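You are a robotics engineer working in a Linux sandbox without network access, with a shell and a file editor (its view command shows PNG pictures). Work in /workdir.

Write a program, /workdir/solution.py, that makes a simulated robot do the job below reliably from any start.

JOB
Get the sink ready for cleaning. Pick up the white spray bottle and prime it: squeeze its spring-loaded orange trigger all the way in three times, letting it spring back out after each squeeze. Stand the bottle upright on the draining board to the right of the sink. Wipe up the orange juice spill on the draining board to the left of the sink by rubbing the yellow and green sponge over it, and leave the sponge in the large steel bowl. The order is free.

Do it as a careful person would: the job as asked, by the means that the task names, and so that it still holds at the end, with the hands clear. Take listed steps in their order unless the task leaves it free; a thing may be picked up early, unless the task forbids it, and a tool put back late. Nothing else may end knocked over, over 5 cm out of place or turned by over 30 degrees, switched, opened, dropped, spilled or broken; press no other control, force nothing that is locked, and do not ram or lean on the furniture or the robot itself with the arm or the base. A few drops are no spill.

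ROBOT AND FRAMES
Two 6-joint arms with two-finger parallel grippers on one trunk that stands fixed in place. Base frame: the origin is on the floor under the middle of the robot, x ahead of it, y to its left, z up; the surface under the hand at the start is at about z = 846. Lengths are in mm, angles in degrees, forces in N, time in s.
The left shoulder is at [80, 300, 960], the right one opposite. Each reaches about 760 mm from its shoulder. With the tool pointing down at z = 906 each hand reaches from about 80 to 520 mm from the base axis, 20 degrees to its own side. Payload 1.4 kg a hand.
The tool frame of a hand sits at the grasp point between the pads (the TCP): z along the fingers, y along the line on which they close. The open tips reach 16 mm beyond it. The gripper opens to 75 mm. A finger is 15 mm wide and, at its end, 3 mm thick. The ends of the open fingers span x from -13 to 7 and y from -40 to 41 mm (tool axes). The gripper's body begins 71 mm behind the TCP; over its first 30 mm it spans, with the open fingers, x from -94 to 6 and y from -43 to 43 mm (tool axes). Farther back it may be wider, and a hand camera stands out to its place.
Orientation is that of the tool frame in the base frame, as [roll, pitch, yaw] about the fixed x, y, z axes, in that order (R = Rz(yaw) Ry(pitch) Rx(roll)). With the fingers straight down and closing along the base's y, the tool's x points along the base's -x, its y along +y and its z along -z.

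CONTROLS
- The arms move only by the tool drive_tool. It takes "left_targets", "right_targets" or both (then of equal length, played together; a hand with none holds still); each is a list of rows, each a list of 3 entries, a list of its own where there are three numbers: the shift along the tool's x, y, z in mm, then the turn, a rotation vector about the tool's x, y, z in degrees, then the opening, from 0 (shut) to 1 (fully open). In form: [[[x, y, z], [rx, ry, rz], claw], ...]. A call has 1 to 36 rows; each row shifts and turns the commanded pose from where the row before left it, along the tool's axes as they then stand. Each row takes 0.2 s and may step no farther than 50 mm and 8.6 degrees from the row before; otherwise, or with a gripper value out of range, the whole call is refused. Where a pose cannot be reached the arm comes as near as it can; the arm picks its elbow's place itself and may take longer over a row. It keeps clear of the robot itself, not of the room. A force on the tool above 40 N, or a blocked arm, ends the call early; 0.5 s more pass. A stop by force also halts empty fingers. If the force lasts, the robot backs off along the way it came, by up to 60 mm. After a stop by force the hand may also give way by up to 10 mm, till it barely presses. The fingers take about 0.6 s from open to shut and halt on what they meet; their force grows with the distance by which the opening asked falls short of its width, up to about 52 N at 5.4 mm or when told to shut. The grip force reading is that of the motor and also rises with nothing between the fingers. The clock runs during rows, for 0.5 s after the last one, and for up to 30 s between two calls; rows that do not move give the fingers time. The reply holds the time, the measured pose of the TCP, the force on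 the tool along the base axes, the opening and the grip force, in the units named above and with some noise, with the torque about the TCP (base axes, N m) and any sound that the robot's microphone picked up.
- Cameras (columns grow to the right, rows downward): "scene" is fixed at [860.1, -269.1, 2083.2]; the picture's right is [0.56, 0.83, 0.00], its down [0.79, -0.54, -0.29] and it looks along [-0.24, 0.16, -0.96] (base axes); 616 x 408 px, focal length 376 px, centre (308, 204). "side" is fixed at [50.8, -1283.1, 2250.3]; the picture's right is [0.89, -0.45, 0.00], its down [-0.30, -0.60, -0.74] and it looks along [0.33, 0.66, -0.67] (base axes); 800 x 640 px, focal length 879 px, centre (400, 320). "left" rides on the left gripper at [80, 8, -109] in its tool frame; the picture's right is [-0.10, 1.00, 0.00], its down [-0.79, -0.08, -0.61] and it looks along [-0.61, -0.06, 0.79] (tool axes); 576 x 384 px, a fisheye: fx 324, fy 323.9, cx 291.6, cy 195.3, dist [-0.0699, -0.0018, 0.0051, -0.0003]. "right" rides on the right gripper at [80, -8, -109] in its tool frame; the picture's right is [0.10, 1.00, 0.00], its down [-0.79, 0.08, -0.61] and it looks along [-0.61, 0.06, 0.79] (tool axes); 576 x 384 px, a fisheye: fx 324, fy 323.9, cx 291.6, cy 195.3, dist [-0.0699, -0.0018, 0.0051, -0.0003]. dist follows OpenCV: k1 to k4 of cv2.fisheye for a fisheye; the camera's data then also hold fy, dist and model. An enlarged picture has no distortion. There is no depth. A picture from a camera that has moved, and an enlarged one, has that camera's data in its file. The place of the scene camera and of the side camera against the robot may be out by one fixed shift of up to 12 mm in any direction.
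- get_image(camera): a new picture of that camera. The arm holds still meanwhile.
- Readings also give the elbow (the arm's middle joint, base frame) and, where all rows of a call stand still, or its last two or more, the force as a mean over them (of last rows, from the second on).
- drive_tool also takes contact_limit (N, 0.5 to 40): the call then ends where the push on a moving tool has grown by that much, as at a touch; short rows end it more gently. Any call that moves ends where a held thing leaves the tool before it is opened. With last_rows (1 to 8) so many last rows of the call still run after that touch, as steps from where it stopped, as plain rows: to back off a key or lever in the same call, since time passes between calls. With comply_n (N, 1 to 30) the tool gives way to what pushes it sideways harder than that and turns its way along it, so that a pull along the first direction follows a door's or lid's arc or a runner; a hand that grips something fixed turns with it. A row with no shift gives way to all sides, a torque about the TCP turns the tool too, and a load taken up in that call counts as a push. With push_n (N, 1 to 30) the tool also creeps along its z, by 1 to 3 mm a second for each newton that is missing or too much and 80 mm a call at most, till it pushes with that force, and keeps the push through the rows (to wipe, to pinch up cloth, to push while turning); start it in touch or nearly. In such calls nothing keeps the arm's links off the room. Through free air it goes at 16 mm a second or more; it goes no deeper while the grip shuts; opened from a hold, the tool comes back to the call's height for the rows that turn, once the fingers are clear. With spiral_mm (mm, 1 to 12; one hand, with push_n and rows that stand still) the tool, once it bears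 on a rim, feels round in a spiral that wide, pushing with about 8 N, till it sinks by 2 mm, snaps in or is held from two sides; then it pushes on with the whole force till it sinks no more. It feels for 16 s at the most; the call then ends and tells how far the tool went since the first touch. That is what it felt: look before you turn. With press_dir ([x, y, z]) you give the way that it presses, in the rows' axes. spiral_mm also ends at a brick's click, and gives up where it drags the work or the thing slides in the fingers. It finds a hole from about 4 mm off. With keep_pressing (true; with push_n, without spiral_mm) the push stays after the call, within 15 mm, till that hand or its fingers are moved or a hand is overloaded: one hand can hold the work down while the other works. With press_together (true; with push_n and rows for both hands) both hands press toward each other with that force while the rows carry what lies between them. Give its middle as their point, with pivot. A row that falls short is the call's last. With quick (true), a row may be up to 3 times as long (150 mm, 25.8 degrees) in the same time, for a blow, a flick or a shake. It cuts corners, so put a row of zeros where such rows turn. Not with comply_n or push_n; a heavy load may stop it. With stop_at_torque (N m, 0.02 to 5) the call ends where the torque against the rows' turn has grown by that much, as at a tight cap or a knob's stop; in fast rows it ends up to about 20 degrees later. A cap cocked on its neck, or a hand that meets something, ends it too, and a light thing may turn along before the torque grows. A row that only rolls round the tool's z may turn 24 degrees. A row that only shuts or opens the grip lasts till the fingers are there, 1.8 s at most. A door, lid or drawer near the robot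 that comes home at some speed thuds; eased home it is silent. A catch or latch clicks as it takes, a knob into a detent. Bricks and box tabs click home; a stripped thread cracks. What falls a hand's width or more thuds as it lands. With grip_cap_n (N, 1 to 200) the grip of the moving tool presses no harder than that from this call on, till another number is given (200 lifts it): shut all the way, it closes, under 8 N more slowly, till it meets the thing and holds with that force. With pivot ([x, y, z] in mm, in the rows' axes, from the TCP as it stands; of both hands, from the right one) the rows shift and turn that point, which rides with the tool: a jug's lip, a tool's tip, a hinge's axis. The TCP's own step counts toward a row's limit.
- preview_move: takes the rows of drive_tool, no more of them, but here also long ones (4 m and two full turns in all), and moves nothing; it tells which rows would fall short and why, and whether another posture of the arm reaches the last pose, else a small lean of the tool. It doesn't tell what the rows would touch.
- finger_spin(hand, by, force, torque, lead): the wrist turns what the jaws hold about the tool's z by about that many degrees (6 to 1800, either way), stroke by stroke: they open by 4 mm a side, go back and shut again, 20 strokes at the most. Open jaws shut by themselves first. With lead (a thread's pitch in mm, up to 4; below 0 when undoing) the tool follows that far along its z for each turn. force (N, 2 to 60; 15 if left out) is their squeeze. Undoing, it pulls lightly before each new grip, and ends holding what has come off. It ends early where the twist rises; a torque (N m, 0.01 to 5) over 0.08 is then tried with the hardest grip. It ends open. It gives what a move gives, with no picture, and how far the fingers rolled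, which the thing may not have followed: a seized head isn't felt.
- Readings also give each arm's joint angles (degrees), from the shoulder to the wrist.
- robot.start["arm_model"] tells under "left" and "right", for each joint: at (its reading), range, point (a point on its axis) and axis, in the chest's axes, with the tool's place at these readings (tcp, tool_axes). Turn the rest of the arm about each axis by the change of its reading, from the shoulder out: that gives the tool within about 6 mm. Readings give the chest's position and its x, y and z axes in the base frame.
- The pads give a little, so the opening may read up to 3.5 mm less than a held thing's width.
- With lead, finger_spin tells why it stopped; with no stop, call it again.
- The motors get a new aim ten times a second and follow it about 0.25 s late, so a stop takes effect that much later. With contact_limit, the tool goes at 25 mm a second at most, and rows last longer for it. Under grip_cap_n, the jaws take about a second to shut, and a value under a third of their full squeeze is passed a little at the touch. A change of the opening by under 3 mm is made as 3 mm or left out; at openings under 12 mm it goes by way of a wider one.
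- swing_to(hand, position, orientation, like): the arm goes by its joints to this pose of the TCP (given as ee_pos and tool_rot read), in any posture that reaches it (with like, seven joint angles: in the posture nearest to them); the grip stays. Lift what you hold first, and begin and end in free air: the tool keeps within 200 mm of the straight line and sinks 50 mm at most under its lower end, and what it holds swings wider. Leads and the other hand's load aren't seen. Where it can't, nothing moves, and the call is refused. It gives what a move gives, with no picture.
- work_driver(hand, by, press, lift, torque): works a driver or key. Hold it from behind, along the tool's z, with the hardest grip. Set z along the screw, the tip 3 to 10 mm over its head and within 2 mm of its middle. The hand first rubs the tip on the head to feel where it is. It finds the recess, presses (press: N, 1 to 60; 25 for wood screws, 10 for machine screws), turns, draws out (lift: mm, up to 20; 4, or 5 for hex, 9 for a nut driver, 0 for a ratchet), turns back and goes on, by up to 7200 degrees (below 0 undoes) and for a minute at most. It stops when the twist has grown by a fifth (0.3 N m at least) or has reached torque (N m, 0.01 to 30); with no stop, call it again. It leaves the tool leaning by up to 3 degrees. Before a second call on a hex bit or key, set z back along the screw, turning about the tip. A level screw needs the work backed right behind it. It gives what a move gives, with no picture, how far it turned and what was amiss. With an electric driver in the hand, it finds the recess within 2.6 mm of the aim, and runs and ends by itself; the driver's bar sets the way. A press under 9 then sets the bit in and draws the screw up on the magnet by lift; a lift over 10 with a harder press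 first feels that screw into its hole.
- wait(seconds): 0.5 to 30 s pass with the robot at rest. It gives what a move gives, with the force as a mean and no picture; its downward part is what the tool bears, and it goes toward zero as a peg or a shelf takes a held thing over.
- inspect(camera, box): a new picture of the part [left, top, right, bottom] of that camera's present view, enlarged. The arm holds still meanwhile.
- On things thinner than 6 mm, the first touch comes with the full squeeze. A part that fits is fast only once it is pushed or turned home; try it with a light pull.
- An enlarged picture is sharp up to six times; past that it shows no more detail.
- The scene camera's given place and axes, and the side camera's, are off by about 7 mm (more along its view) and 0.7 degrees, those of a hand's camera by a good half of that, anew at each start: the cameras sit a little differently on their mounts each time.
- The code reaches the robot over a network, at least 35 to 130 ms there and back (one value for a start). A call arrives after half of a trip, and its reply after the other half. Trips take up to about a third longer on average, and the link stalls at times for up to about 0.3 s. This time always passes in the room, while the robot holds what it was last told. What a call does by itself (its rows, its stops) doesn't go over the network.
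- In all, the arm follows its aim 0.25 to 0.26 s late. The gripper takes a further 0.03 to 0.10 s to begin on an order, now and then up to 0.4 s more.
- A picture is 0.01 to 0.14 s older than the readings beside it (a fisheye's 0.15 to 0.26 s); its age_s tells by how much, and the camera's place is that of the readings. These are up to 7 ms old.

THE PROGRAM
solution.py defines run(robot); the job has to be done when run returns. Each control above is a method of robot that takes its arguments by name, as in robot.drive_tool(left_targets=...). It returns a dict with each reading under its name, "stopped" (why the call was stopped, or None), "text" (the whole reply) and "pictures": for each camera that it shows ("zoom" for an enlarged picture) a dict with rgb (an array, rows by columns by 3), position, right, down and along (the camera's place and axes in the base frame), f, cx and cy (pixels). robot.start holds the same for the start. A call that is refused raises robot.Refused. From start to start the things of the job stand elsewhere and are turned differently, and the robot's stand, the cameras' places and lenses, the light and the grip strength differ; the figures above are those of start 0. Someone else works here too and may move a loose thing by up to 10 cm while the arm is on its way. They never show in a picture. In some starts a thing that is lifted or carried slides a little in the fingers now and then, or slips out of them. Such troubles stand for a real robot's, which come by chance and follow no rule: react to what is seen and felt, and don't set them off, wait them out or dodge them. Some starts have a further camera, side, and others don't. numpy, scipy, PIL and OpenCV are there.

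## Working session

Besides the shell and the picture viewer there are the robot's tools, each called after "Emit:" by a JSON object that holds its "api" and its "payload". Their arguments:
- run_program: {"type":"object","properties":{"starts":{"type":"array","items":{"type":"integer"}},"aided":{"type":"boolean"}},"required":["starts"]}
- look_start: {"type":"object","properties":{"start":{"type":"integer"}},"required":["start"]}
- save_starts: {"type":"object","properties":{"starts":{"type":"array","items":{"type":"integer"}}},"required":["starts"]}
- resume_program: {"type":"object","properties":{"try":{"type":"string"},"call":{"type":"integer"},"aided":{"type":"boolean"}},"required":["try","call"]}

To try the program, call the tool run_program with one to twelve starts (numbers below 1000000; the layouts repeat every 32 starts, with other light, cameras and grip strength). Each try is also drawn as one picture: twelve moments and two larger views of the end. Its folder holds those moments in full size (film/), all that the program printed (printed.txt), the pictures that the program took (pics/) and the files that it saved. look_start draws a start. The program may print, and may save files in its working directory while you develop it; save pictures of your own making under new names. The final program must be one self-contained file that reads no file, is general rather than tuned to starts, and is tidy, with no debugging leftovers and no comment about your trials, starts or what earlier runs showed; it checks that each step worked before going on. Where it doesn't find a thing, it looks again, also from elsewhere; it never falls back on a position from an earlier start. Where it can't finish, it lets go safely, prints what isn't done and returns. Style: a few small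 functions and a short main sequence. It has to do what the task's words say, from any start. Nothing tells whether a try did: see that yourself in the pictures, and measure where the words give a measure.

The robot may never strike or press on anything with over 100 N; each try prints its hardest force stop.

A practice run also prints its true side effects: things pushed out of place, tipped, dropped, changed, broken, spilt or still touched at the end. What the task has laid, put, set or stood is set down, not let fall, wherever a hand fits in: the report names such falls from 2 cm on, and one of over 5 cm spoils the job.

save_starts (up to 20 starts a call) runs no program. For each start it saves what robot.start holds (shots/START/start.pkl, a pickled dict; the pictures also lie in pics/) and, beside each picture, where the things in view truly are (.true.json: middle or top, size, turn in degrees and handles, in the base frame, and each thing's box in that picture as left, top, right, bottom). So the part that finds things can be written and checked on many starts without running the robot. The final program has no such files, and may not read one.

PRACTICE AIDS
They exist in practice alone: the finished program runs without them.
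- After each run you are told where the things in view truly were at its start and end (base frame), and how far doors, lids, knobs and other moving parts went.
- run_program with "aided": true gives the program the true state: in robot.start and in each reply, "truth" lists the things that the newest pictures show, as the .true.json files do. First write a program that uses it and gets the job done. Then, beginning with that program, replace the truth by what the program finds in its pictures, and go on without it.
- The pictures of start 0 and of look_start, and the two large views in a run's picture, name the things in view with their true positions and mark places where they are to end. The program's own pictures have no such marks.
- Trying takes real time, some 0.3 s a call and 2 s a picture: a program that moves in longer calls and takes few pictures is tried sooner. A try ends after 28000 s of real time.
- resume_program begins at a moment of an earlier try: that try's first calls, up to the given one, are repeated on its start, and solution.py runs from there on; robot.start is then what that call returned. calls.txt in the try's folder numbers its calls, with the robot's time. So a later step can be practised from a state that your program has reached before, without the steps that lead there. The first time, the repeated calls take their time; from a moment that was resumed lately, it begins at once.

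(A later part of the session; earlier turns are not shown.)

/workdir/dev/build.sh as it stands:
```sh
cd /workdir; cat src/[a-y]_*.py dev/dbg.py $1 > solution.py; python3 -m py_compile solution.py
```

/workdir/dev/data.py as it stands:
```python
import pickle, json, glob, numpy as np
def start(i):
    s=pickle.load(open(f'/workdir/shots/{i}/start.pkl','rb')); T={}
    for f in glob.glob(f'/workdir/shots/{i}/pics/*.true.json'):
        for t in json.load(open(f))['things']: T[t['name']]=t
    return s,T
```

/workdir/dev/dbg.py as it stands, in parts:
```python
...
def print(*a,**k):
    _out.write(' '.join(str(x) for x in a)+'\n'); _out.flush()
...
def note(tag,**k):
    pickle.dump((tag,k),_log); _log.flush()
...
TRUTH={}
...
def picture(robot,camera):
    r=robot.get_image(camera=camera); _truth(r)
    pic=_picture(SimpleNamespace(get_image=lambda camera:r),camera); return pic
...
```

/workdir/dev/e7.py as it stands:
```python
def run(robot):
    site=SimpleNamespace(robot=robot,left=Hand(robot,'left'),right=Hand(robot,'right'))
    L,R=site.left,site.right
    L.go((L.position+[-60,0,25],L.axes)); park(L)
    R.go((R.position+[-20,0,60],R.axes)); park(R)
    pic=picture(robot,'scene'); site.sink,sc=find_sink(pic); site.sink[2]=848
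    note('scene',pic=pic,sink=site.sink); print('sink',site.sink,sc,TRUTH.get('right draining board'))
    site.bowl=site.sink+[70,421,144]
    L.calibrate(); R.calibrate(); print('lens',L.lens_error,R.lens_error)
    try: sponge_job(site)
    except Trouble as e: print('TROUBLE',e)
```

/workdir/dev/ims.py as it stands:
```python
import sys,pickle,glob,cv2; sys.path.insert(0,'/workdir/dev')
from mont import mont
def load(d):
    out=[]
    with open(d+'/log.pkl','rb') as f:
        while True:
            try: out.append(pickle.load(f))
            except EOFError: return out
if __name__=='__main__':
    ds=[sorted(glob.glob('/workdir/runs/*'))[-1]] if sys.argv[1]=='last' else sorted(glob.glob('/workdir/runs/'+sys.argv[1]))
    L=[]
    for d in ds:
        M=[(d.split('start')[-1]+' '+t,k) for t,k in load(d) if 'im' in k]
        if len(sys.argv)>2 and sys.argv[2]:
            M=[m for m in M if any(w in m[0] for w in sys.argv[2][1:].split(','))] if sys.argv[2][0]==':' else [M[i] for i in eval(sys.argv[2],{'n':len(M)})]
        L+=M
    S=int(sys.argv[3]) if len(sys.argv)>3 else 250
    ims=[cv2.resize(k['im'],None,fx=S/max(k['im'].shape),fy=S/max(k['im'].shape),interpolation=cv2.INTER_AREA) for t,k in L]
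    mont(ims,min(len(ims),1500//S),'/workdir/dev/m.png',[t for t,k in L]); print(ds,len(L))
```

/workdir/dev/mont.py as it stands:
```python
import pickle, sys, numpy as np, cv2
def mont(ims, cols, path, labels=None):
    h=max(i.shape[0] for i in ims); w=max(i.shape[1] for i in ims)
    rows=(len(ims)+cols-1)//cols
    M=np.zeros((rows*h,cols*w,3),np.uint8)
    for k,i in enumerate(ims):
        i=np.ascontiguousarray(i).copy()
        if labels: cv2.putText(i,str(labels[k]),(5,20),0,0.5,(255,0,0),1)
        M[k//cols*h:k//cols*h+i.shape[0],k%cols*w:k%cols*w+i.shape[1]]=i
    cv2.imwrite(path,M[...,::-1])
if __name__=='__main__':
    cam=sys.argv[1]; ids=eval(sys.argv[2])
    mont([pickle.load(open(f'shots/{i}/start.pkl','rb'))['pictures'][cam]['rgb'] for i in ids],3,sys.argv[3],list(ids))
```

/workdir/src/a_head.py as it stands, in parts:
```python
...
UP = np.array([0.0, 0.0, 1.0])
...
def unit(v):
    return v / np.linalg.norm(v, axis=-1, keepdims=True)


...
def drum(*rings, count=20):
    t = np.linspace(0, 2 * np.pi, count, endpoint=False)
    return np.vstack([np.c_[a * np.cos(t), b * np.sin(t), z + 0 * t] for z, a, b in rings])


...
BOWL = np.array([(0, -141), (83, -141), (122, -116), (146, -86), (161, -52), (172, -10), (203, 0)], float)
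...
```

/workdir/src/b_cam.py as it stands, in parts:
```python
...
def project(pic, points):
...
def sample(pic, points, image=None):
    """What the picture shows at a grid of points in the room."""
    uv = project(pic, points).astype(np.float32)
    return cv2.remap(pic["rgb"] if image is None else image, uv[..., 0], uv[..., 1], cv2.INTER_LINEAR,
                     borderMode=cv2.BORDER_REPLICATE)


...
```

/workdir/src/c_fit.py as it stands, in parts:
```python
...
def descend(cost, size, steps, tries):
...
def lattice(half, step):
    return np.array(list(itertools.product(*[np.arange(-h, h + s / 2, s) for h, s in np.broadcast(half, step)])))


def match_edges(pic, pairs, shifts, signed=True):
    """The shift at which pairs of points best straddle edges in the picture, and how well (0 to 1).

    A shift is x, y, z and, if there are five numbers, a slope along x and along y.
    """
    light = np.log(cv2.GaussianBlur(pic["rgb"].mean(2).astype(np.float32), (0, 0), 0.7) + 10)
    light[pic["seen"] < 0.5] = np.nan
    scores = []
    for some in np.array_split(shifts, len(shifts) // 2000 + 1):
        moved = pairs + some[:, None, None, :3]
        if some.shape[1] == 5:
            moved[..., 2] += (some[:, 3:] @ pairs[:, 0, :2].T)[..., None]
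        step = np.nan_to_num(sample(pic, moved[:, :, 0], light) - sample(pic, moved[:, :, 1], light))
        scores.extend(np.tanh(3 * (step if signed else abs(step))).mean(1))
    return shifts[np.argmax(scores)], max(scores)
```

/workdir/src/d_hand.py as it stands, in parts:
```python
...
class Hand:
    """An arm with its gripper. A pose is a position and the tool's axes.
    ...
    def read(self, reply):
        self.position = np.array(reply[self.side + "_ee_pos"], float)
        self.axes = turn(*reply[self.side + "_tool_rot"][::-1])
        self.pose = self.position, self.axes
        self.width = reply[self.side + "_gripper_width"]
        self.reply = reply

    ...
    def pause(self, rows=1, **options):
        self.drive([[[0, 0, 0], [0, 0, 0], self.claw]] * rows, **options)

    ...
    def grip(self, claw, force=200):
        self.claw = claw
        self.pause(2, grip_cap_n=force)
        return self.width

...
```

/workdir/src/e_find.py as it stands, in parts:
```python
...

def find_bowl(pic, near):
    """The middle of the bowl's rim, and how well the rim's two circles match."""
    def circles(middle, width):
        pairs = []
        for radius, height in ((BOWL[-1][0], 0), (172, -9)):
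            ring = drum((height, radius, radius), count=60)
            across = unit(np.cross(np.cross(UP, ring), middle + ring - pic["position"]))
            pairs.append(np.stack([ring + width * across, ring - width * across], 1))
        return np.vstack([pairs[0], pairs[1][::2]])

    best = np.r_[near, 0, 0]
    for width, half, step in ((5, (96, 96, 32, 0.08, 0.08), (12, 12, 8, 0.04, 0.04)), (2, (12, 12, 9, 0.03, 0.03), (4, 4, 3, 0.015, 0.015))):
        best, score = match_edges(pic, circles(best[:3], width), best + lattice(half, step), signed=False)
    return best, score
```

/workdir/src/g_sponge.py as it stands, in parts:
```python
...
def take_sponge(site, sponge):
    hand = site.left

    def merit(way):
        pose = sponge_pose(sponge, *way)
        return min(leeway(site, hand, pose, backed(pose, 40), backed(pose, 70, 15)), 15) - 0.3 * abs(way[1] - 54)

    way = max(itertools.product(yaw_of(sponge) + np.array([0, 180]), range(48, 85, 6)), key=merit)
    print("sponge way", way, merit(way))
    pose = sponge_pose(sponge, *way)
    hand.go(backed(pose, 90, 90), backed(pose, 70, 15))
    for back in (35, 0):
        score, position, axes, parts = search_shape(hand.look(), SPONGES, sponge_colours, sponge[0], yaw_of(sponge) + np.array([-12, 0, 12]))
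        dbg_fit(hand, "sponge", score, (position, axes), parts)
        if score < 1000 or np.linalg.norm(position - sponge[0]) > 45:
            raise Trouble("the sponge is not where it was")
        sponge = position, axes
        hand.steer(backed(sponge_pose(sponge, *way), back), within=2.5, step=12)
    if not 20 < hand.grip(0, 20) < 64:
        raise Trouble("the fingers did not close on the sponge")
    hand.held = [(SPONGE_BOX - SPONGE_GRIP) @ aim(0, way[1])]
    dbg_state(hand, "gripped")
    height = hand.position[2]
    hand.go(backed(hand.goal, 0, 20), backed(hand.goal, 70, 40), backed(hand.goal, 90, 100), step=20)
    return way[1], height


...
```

View /workdir/dev/m.png

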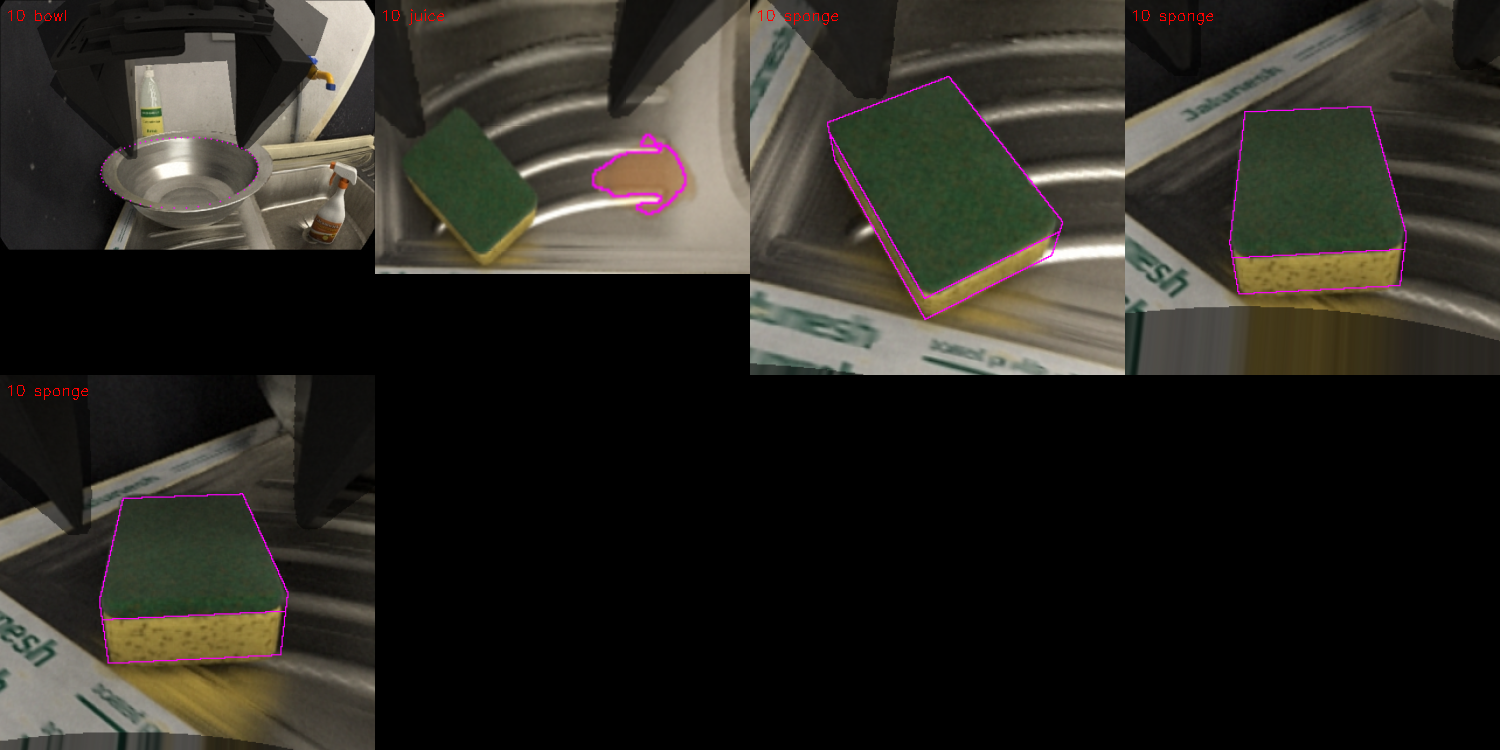

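View /workdir/runs/011_start10/film.png

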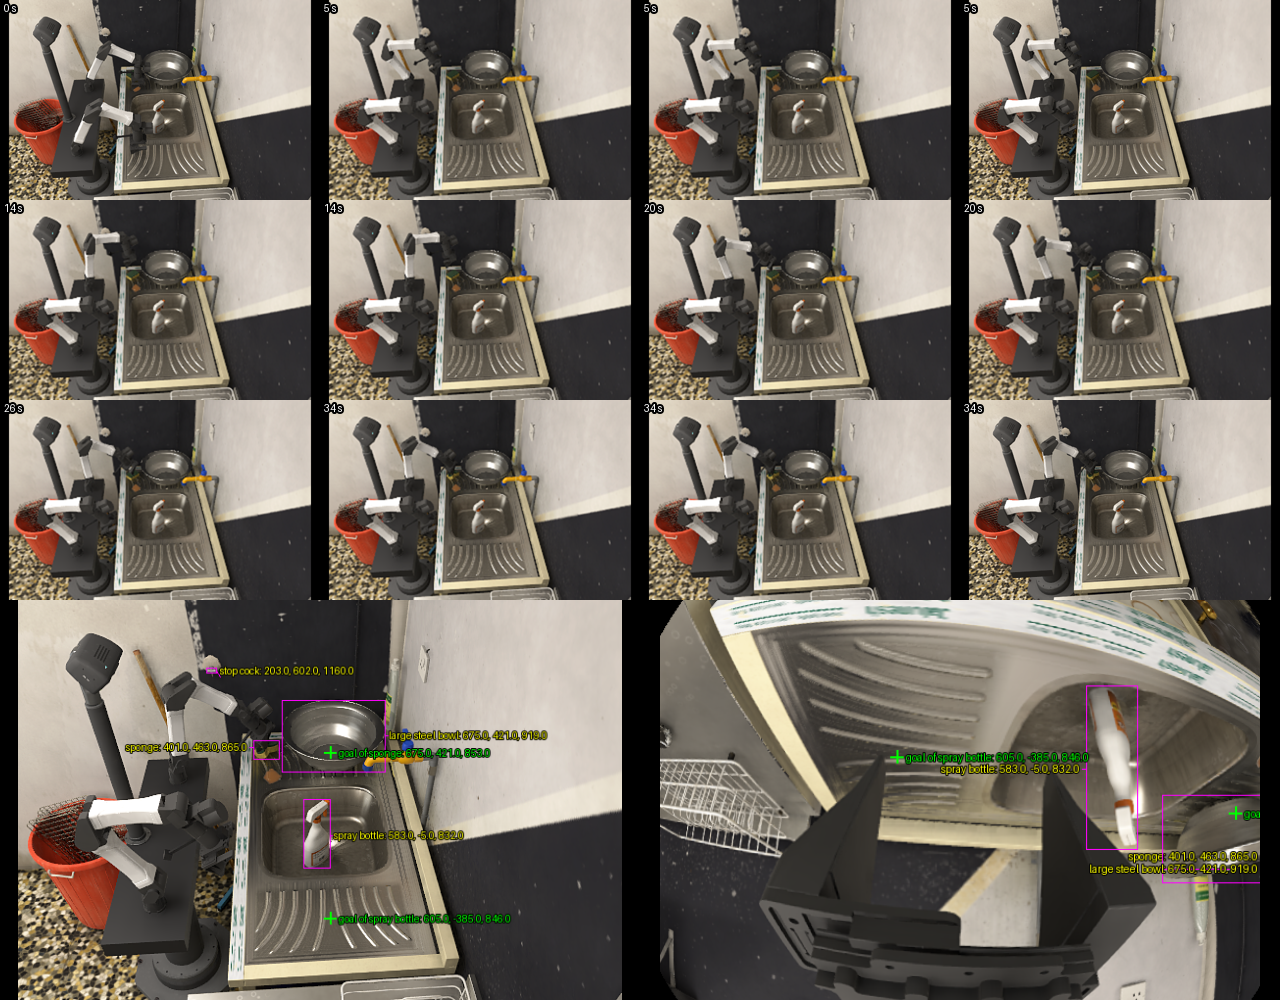

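```bash
cd /workdir; tail -4 runs/011_start10/calls.txt; cat > dev/e8.py <<'E'
def run(robot):
    L=Hand(robot,'left')
    for cap in (2,4,7,10,15):
        L.grip(0,cap); L.pause(3); p=picture(robot,'left'); note(f'{cap} w{L.width}',im=p['rgb'][::-1,::-1]); print(TRUTH.get('sponge'))
E
sh dev/build.sh dev/e8.py
```

```text
21 25.7 s drive_tool
22 25.8 s get_image
23 28.9 s drive_tool
24 34.5 s drive_tool
```

Emit:
{"api": "resume_program", "payload": {"try": "runs/011_start10", "call": 23, "aided": true}}

```text
start 10: the program ran to its end; ended at 42 s after 15 calls; force stops 0; side effects: sponge is still touched; sponge was laid on the spill, not wiped over it; picture: runs/012_start10/film.png
truly, at the start (base frame, mm): spray bottle middle [583.0, -5.0, 832.0], turned -139.0 degrees; spray bottle trigger middle [611.0, 18.0, 922.0], turned to -0.0 degrees (shut 0.0, open 20.0); right draining board top [605.0, -385.0, 846.0], turned -90.0 degrees; sponge middle [398.0, 461.0, 863.0]; large steel bowl middle [675.0, 421.0, 919.0], turned -90.0 degrees; black cupboard door middle [321.0, 281.0, 473.0], turned to 0.0 degrees (shut 0.0, open 92.0); white cupboard door middle [321.0, -261.0, 473.0], turned to 0.0 degrees (shut 0.0, open 110.0); stop cock middle [203.0, 602.0, 1160.0], turned to 90.0 degrees (shut 0.0, open 90.0)
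truly, at the end (base frame, mm): spray bottle middle [583.0, -5.0, 832.0], turned -139.0 degrees; right draining board top [605.0, -385.0, 846.0], turned -90.0 degrees; sponge middle [400.0, 461.0, 864.0]; large steel bowl middle [675.0, 421.0, 919.0], turned -90.0 degrees; stop cock middle [203.0, 602.0, 1160.0], turned to 90.0 degrees (shut 0.0, open 90.0)
truly, parts that move: spray bottle trigger turns from 0 (shut) to 20 (open) degrees: -0 at the start, -0 to -0 on the way, -0 at the end; black cupboard door turns from 0 (shut) to 92 (open) degrees: 0 at the start, 0 to 0 on the way, 0 at the end; white cupboard door turns from 0 (shut) to 110 (open) degrees: 0 at the start, 0 to 0 on the way, 0 at the end; stop cock turns from 0 (shut) to 90 (open) degrees: 90 at the start, 90 to 90 on the way, 90 at the end
```

```bash
cd /workdir; cat $(ls -d runs/* | tail -1)/dbg.txt | cut -c1-220; python3 dev/ims.py last '' 500
```

```text
  l t30.8 n2 p[387.4 455.1 889.1] e[42.1 54.  -0.1] lag[0.4 0.  1.6] [0.4 0.  0.1] w60.5 g1.1 f[-1.3 -0.3  1.8] {'grip_cap_n': 2} 
  l t32.0 n3 p[387.4 455.2 889.1] e[42.1 54.  -0.1] lag[ 0.4 -0.1  1.6] [0.4 0.  0.1] w60.5 g1.3 f[-0.7 -1.1  1.1]  
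{'name': 'sponge', 'centre': [399.0, 460.0, 863.0], 'corners': [[452.0, 469.0, 876.0], [411.0, 513.0, 850.0], [346.0, 451.0, 850.0], [388.0, 407.0, 850.0]], 'top_z': 878.0}
  l t33.5 n2 p[388.3 455.  889.4] e[42.  53.8 -0.1] lag[-0.5  0.1  1.3] [0.5 0.2 0.1] w55.4 g2.1 f[-0.4  0.7  1.7] {'grip_cap_n': 4} 
  l t34.7 n3 p[388.3 455.  889.3] e[42.  53.8 -0.1] lag[-0.5  0.1  1.4] [0.5 0.2 0.1] w55.4 g2.2 f[ 0.1 -0.4  1.6]  
{'name': 'sponge', 'centre': [399.0, 460.0, 863.0], 'corners': [[452.0, 469.0, 850.0], [411.0, 513.0, 850.0], [346.0, 451.0, 850.0], [388.0, 408.0, 850.0]], 'top_z': 879.0}
  l t36.2 n2 p[388.9 456.  889.8] e[42.1 53.6 -0.1] lag[-1.1 -0.9  0.9] [0.4 0.4 0.1] w45.0 g4.7 f[ 1.8 -0.2  3.4] {'grip_cap_n': 7} 
  l t37.4 n3 p[389.  456.  889.9] e[42.1 53.6 -0.3] lag[-1.2 -0.9  0.8] [0.4 0.4 0.3] w41.9 g4.9 f[ 0.7 -0.8  2.2]  
{'name': 'sponge', 'centre': [400.0, 461.0, 863.0], 'corners': [[453.0, 469.0, 850.0], [410.0, 513.0, 850.0], [347.0, 453.0, 851.0], [390.0, 408.0, 852.0]], 'top_z': 879.0}
  l t38.6 n2 p[389.9 455.4 890.4] e[42.  53.5 -0.3] lag[-2.1 -0.3  0.3] [0.5 0.5 0.3] w33.5 g6.6 f[-4.4 -1.1  1.9] {'grip_cap_n': 10} 
  l t39.7 n3 p[389.5 456.  890.5] e[42.1 53.4 -0.3] lag[-1.7 -0.9  0.2] [0.4 0.6 0.3] w33.5 g7.0 f[-1.4 -0.8  2. ]  
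{'name': 'sponge', 'centre': [400.0, 461.0, 863.0], 'corners': [[453.0, 469.0, 850.0], [410.0, 513.0, 850.0], [348.0, 455.0, 853.0], [392.0, 409.0, 853.0]], 'top_z': 881.0}
  l t40.7 n2 p[390.6 455.5 890.8] e[42.  53.3 -0.3] lag[-2.8 -0.4 -0.1] [0.5 0.7 0.3] w27.6 g8.4 f[-4.8 -0.4  1.4] {'grip_cap_n': 15} 
  l t41.9 n3 p[390.1 456.1 891.5] e[41.9 53.2 -0.4] lag[-2.3 -1.  -0.8] [0.6 0.8 0.4] w25.2 g9.5 f[0.  0.  2.9]  
{'name': 'sponge', 'centre': [400.0, 461.0, 864.0], 'corners': [[453.0, 468.0, 851.0], [409.0, 513.0, 851.0], [349.0, 457.0, 855.0], [393.0, 410.0, 855.0]], 'top_z': 882.0}
['/workdir/runs/012_start10'] 5
```

View /workdir/dev/m.png

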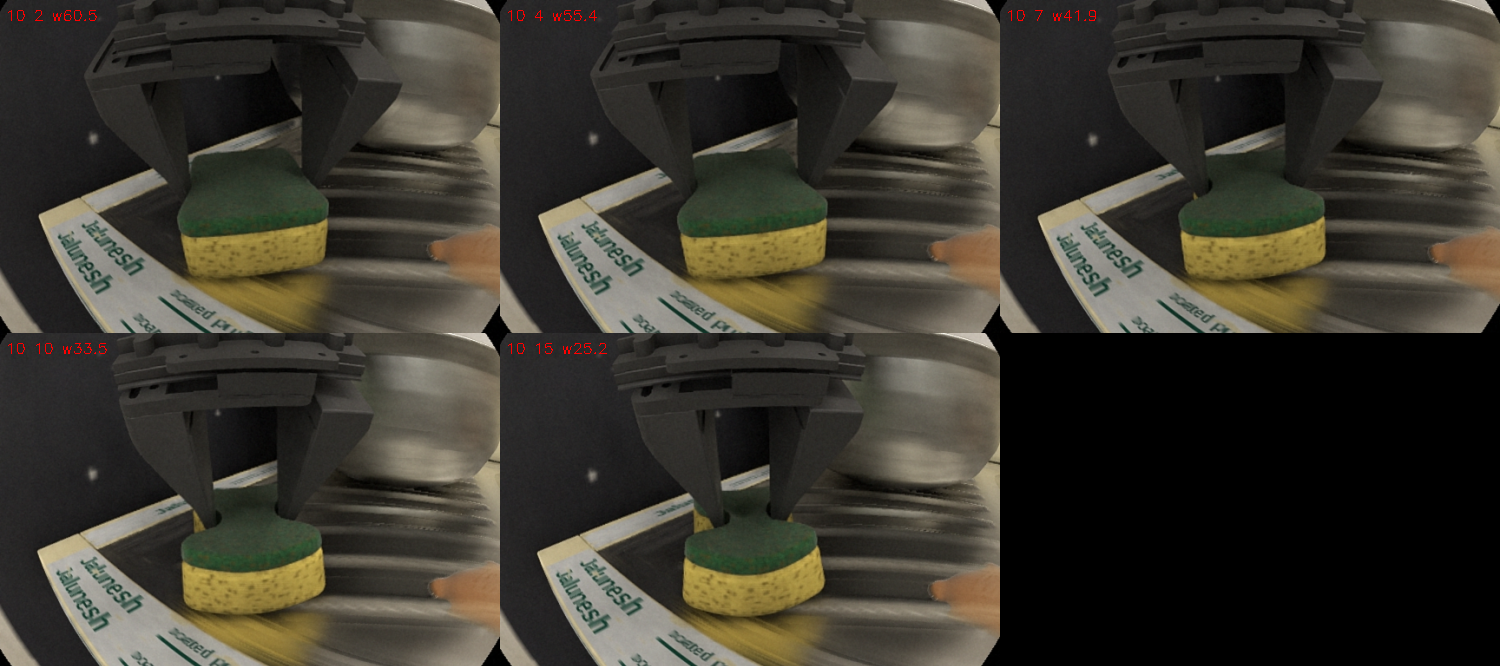

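```bash
cd /workdir; python3 - <<'E'
s=open('src/g_sponge.py').read()
s=s.replace("""    if not 20 < hand.grip(0, 20) < 64:
""","""    hand.grip(0.38)
    if hand.squeeze < 2.5:
""")
open('src/g_sponge.py','w').write(s)
s=open('src/d_hand.py').read()
s=s.replace("""        self.width = reply[self.side + "_gripper_width"]
""","""        self.width, self.squeeze = reply[self.side + "_gripper_width"], reply[self.side + "_gripper_force"]
""")
open('src/d_hand.py','w').write(s)
E
sh dev/build.sh dev/e7.py
```

```text
(no output)
```

Emit:
{"api": "run_program", "payload": {"starts": [10], "aided": true}}

```text
start 10: the program ran to its end; ended at 80 s after 67 calls; force stops 0; side effects: none; picture: runs/013_start10/film.png
truly, at the start (base frame, mm): spray bottle middle [583.0, -5.0, 832.0], turned -139.0 degrees; spray bottle trigger middle [611.0, 18.0, 922.0], turned to -0.0 degrees (shut 0.0, open 20.0); right draining board top [605.0, -385.0, 846.0], turned -90.0 degrees; sponge middle [398.0, 461.0, 863.0]; large steel bowl middle [675.0, 421.0, 919.0], turned -90.0 degrees; black cupboard door middle [321.0, 281.0, 473.0], turned to 0.0 degrees (shut 0.0, open 92.0); white cupboard door middle [321.0, -261.0, 473.0], turned to 0.0 degrees (shut 0.0, open 110.0); stop cock middle [203.0, 602.0, 1160.0], turned to 90.0 degrees (shut 0.0, open 90.0)
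truly, at the end (base frame, mm): spray bottle middle [583.0, -5.0, 832.0], turned -139.0 degrees; right draining board top [605.0, -385.0, 846.0], turned -90.0 degrees; sponge middle [705.0, 421.0, 867.0]; large steel bowl middle [677.0, 424.0, 919.0], turned -92.0 degrees; stop cock middle [203.0, 602.0, 1160.0], turned to 90.0 degrees (shut 0.0, open 90.0)
truly, parts that move: spray bottle trigger turns from 0 (shut) to 20 (open) degrees: -0 at the start, -0 to -0 on the way, -0 at the end; black cupboard door turns from 0 (shut) to 92 (open) degrees: 0 at the start, 0 to 0 on the way, 0 at the end; white cupboard door turns from 0 (shut) to 110 (open) degrees: 0 at the start, 0 to 0 on the way, 0 at the end; stop cock turns from 0 (shut) to 90 (open) degrees: 90 at the start, 90 to 90 on the way, 90 at the end
```

```bash
cd /workdir; tail -n +19 $(ls -d runs/* | tail -1)/dbg.txt | cut -c1-170; python3 dev/ims.py last 'range(5,n)' 375
```

```text
  l t29.5 n2 p[390.2 456.6 891.5] e[41.7 53.3 -0.7] lag[-4.  -1.2 -5.4] [0.3 1.1 0.5] w29.6 g6.5 f[ 0.1 -0.5  1.9] {'grip_cap_n': 200} 
gripped [390.2 456.6 891.5] bottle [[583.0, -5.0, 832.0], -139.0, 0] sponge [400.0, 461.0, 864.0] [850.0, 851.0, 854.0, 853.0] bowl [[675.0, 421.0, 919.0], 0]
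  l t32.3 n11 p[ 346.4  420.8 1052.4] e[42.  55.2  0.1] lag[ 0.6 -0.9  6.5] [-0.1 -0.8 -0.4] w29.2 g5.3 f[-0.6  0.9 -1.9]  
  l t34.3 n7 p[353.  446.5 993.7] e[ 6.2 76.1  1.2] lag[2.4 0.9 0.8] [-2.7  0.1 -2.7] w29.2 g5.7 f[-4.4 -2.7 -2.5]  
juice 2480 mm2 [408. 284. 848.] [462. 358. 848.]
rub 20 33.88075139827521
  l t37.5 n9 p[396.8 265.6 928.4] e[19.4 54.  -0.7] lag[-1.8  2.3 -4.2] [0.1 0.3 0.2] w29.2 g5.8 f[-0.7 -0.9  1.7]  
  l t39.1 n5 p[408.  271.3 894.6] e[19.2 53.4 -0.9] lag[-2.   0.6 -6.6] [0.3 0.9 0.5] w29.4 g5.5 f[-0.5 -1.1  1.9]  
  l t39.9 n1 p[405.2 272.4 888.5] e[19.2 54.4 -1. ] lag[-22.1   0.8 -20.6] [3.6 5.5 5. ] w29.6 g6.2 f[ 0.8 -0.9  6. ]  
rub [405.2 272.4 888.5] bottle [[583.0, -5.0, 832.0], -139.0, 0] sponge [420.0, 280.0, 863.0] [852.0, 851.0, 852.0, 853.0] bowl [[675.0, 421.0, 919.0], 0]
  l t41.5 n5 p[407.5 340.4 887.1] e[13.8 54.7 -5.4] lag[-25.7   9.6 -20.5] [7.4 5.9 7.1] w29.6 g6.9 f[ 1.6 -4.5  7.8]  
rub [407.5 340.4 887.1] bottle [[583.0, -5.0, 832.0], -139.0, 0] sponge [422.0, 337.0, 863.0] [855.0, 874.0, 849.0, 856.0] bowl [[675.0, 421.0, 919.0], 0]
  l t43.1 n5 p[420.7 290.7 884.2] e[27.1 54.5  6.9] lag[-12.8 -17.7 -17.6] [-4.2  5.5 -2.9] w29.6 g6.8 f[-5.6  5.   6.5]  
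rub [420.7 290.7 884.2] bottle [[583.0, -5.0, 832.0], -139.0, 0] sponge [432.0, 307.0, 864.0] [875.0, 859.0, 858.0, 873.0] bowl [[675.0, 421.0, 919.0], 0]
  l t44.7 n5 p[426.7 336.3 885.9] e[14.2 56.1 -4.8] lag[-20.   13.8 -20.5] [7.1 4.6 6.7] w29.6 g7.7 f[-1.8 -4.5  8. ]  
rub [426.7 336.3 885.9] bottle [[583.0, -5.0, 832.0], -139.0, 0] sponge [440.0, 333.0, 863.0] [854.0, 874.0, 850.0, 855.0] bowl [[675.0, 421.0, 919.0], 0]
  l t46.3 n5 p[441.5 289.7 884.2] e[27.1 55.3  7.1] lag[ -8.9 -16.9 -19.1] [-4.3  4.9 -3.1] w29.6 g6.7 f[-6.1  3.9  6.1]  
rub [441.5 289.7 884.2] bottle [[583.0, -5.0, 832.0], -139.0, 0] sponge [452.0, 306.0, 864.0] [874.0, 858.0, 858.0, 874.0] bowl [[675.0, 421.0, 919.0], 0]
  l t48.0 n5 p[448.7 334.6 884.2] e[13.2 56.8 -5.4] lag[-17.1  15.7 -20.2] [8.2 4.  7.4] w29.8 g8.3 f[-4.9 -4.6  8.4]  
rub [448.7 334.6 884.2] bottle [[583.0, -5.0, 832.0], -139.0, 0] sponge [462.0, 331.0, 863.0] [854.0, 874.0, 850.0, 855.0] bowl [[677.0, 424.0, 919.0], 0]
  l t49.6 n5 p[433.8 284.1 886.6] e[23.6 53.1  3.1] lag[-25.9 -11.1 -20. ] [-0.8  6.9  0.9] w29.6 g6.7 f[3.4 3.8 5.5]  
rub [433.8 284.1 886.6] bottle [[583.0, -5.0, 832.0], -139.0, 0] sponge [449.0, 299.0, 864.0] [876.0, 858.0, 855.0, 874.0] bowl [[677.0, 424.0, 919.0], 0]
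  l t51.2 n5 p[431.  338.5 887.1] e[13.9 55.  -5. ] lag[-24.3  11.6 -21.7] [7.4 5.7 6.9] w29.6 g6.9 f[ 0.  -3.9  6.6]  
rub [431.  338.5 887.1] bottle [[583.0, -5.0, 832.0], -139.0, 0] sponge [446.0, 335.0, 863.0] [856.0, 874.0, 849.0, 856.0] bowl [[677.0, 424.0, 919.0], 0]
  l t52.9 n5 p[406.9 282.7 887.9] e[22.7 53.4  2.3] lag[-23.8  -9.5 -20. ] [0.  6.5 1.7] w29.6 g6.5 f[6.3 3.  4.8]  
rub [406.9 282.7 887.9] bottle [[583.0, -5.0, 832.0], -139.0, 0] sponge [422.0, 297.0, 864.0] [851.0, 858.0, 855.0, 874.0] bowl [[677.0, 424.0, 919.0], 0]
  l t54.5 n5 p[405.1 340.6 887.9] e[14.1 54.8 -5. ] lag[-23.3   9.4 -21.3] [7.1 5.8 6.7] w29.6 g7.1 f[-2.3 -5.2  5.4]  
rub [405.1 340.6 887.9] bottle [[583.0, -5.0, 832.0], -139.0, 0] sponge [420.0, 338.0, 863.0] [856.0, 874.0, 849.0, 856.0] bowl [[677.0, 424.0, 919.0], 0]
  l t56.7 n8 p[ 370.7  342.8 1013.5] e[19.8 54.8  0. ] lag[ 2.8 -0.3  6.5] [ 0.2 -0.8 -0. ] w29.2 g5.6 f[ 2.1  1.  -2.4]  
  l t58.1 n4 p[352.7 445.9 997.4] e[ 6.4 75.8  1.2] lag[3.3 2.1 0.6] [-1.4  0.2 -1.2] w29.2 g6.1 f[-5.  -3.9 -3.1]  
juice 0 mm2
  l t60.5 n5 p[ 346.6  412.3 1162.1] e[ 5.1 50.7  0.2] lag[-0.6 -4.3  5.9] [-0.1 -0.7 -0.2] w29.2 g5.4 f[2.  1.3 0.5]  
bowl [ 652.  405. 1019.] [2.9 6.3] 0.32 [677.0, 424.0, 919.0]
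drop (np.float64(3.422073766198622), (10, 40, 60, 25, np.float64(18.320414008523883)))
  l t67.3 n8 p[ 600.8  379.1 1110.7] e[19.6 40.6 59.6] lag[3.9 4.  1.8] [ 0.4 -0.6  0.4] w29.2 g5.3 f[0.4 1.1 0.9]  
  l t69.2 n7 p[ 645.   397.3 1001.3] e[20.  39.6 59.8] lag[ 2.8  1.6 -7.4] [0.1 0.4 0.2] w29.2 g5.3 f[-5.  -0.6 -0.1]  
  l t70.0 n1 p[646.9 397.4 990.3] e[20.2 40.5 60.2] lag[ 3.2  2.7 -2.3] [-0.1 -0.1 -0.1] w29.2 g5.2 f[-11.4  -0.1  -3.3]  
  l t73.0 n12 p[677.  407.8 906.9] e[20.2 39.6 60.1] lag[ 1.9  2.8 -9.6] [-0.1  0.7  0.1] w29.2 g5.0 f[-10.4  -0.8   0.8]  
down [677.  407.8 906.9] bottle [[583.0, -5.0, 832.0], -139.0, 0] sponge [698.0, 410.0, 879.0] [888.0, 892.0, 874.0, 872.0] bowl [[677.0, 424.0, 919.0], 0]
  l t74.3 n2 p[677.9 407.5 903.9] e[20.3 39.8 60.1] lag[ 1.   3.1 -6.6] [-0.2  0.6 -0. ] w75.0 g0.0 f[-3.5 -0.2  0.5] {'grip_cap_n': 200} 
open [677.9 407.5 903.9] bottle [[583.0, -5.0, 832.0], -139.0, 0] sponge [705.0, 421.0, 867.0] [868.0, 854.0, 854.0, 854.0] bowl [[677.0, 424.0, 919.0], 0]
  l t77.4 n12 p[ 608.9  385.4 1098.4] e[19.8 40.8 60.2] lag[-2.  -1.1  8.2] [ 0.3 -0.4 -0.1] w75.0 g0.1 f[-3.7  0.  -3.6]  
  l t80.0 n10 p[ 283.   303.2 1042.5] e[ 0.6 59.6  0.9] lag[-3.  -3.2 -2.5] [-0.6  0.4 -0.9] w75.0 g0.1 f[ 1.6 -1.5  3.2]  
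['/workdir/runs/013_start10'] 6
```

View /workdir/dev/m.png

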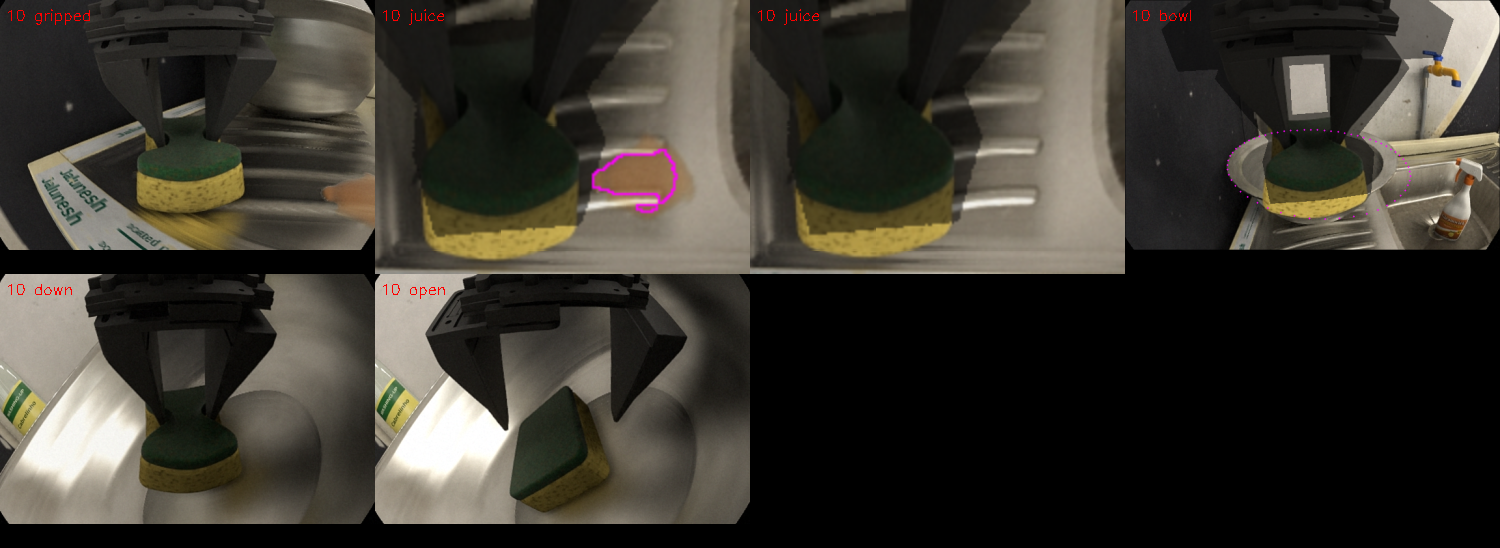

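```bash
cd /workdir; python3 - <<'E'
s=open('src/c_fit.py').read()
a=s.index('def match_edges')
s=s[:a]+'''def brightness(pic):
    light = np.log(cv2.GaussianBlur(pic["rgb"].mean(2).astype(np.float32), (0, 0), 0.7) + 10)
    return np.where(pic["seen"] < 0.5, np.float32("nan"), light)


def straddle(pic, light, pairs, shifts, signed=True):
    """For each shift, how well pairs of points straddle edges in the picture (0 to 1).

    A shift is x, y, z and, if there are five numbers, a slope along x and along y.
    """
    scores = []
    for some in np.array_split(shifts, len(shifts) // 2000 + 1):
        moved = pairs + some[:, None, None, :3]
        if some.shape[1] == 5:
            moved[..., 2] += (some[:, 3:] @ pairs[:, 0, :2].T)[..., None]
        step = np.nan_to_num(sample(pic, moved[:, :, 0], light) - sample(pic, moved[:, :, 1], light))
        scores.extend(np.tanh(3 * (step if signed else abs(step))).mean(1))
    return np.array(scores)


def match_edges(pic, pairs, shifts):
    scores = straddle(pic, brightness(pic), pairs, shifts)
    return shifts[np.argmax(scores)], scores.max()
'''
open('src/c_fit.py','w').write(s)
s=open('src/e_find.py').read()
a=s.index('def find_bowl')
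s=s[:a]+'''def find_bowl(pic, near):
    """The middle of the bowl's rim, and how well the two edges of its flange match."""
    def circles(width, count):
        rings = np.vstack([drum((height, radius, radius), count=count) for radius, height in BOWL[-2:]])
        across = unit(np.cross(np.cross(UP, rings), near + rings - pic["position"]))
        return np.stack([rings + width * across, rings - width * across], 1)

    def refine(start):
        steps = np.array([1, 1, 0.5, 0.003, 0.003])
        for width in (3.5, 2):
            pairs = circles(width, 80)
            start = start + steps * descend(lambda v: -straddle(pic, light, pairs, (start + steps * v)[None], False)[0], 5, (2 * width,), 150)
        return straddle(pic, light, pairs, start[None], False)[0], start

    light = brightness(pic)
    shifts = np.r_[near, 0, 0] + lattice((108, 108, 40, 0.06, 0.06), (12, 12, 8, 0.06, 0.06))
    best = np.argsort(-straddle(pic, light, circles(6, 36), shifts, False))
    score, found = max(map(refine, shifts[best[:40]]), key=lambda one: one[0])
    return found, score
'''
open('src/e_find.py','w').write(s)
E
cat > dev/tb.py <<'E'
import pickle,sys,time,glob,os; sys.path.insert(0,'dev')
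exec(''.join(open(f).read() for f in sorted(glob.glob('src/[a-e]_*.py'))))
from mont import mont
from data import start
from ims import load
np.set_printoptions(precision=1,suppress=True,linewidth=150)
ims=[]
for d in sum([sorted(glob.glob('runs/'+a)) for a in sys.argv[1:]],[]):
    L=load(d); L=L[0] if isinstance(L[0],list) else L
    i=int(d.split('start')[-1]); s,T=start(i%32); sink=dict(L)['scene']['sink']*[1,1,0]
    bt=np.array(T['large steel bowl']['centre'])+[0,0,73]
    for t,k in L:
        if t!='bowl': continue
        pic=k['pic']; t0=time.time(); B,s=find_bowl(pic,sink+[60,410,992])
        print(d,round(s,2),B[:3]-bt,B[3:]*57,round(time.time()-t0,1))
        im=pic['rgb'].copy(); ring=np.vstack([drum((h,r,r),count=60) for r,h in BOWL[-2:]]); ring[:,2]+=ring[:,:2]@B[3:]
        uv=project(pic,ring+B[:3])
        for u,v in uv: cv2.circle(im,(int(round(u)),int(round(v))),0,(255,0,255),-1)
        u,v=uv.mean(0).astype(int); ims.append(im[max(v-100,0):max(v-100,0)+200,max(u-180,0):u+180][::-1,::-1])
mont(ims,4,'dev/m.png')
E
python3 dev/tb.py '007*' '008*' '013*'
```

```text
runs/007_start1 0.51 [-6.3 -1.7  0.3] [0.1 2.3] 4.3
runs/007_start2 0.49 [-0.9  6.3 -5.3] [-0.4 -0.3] 4.6
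runs/007_start4 0.55 [ 0.3 -1.5 -9.6] [-0.3 -3.1] 3.8
runs/007_start6 0.54 [-0.   1.   7.4] [1.3 3.6] 4.2
runs/007_start8 0.54 [ -2.8 -17.5 -27.2] [-2.4 -0.7] 4.0
runs/007_start9 0.53 [ 8.   5.3 -1.6] [0.5 2.5] 4.1
runs/008_start10 0.44 [14.6 -1.3 23.7] [3.3 1.5] 3.4
runs/013_start10 0.49 [14.   1.5 22.4] [3.5 1.7] 2.5
runs/013_start10 0.32 [-67.6 -23.8  40.7] [4.8 3.9] 2.8
```

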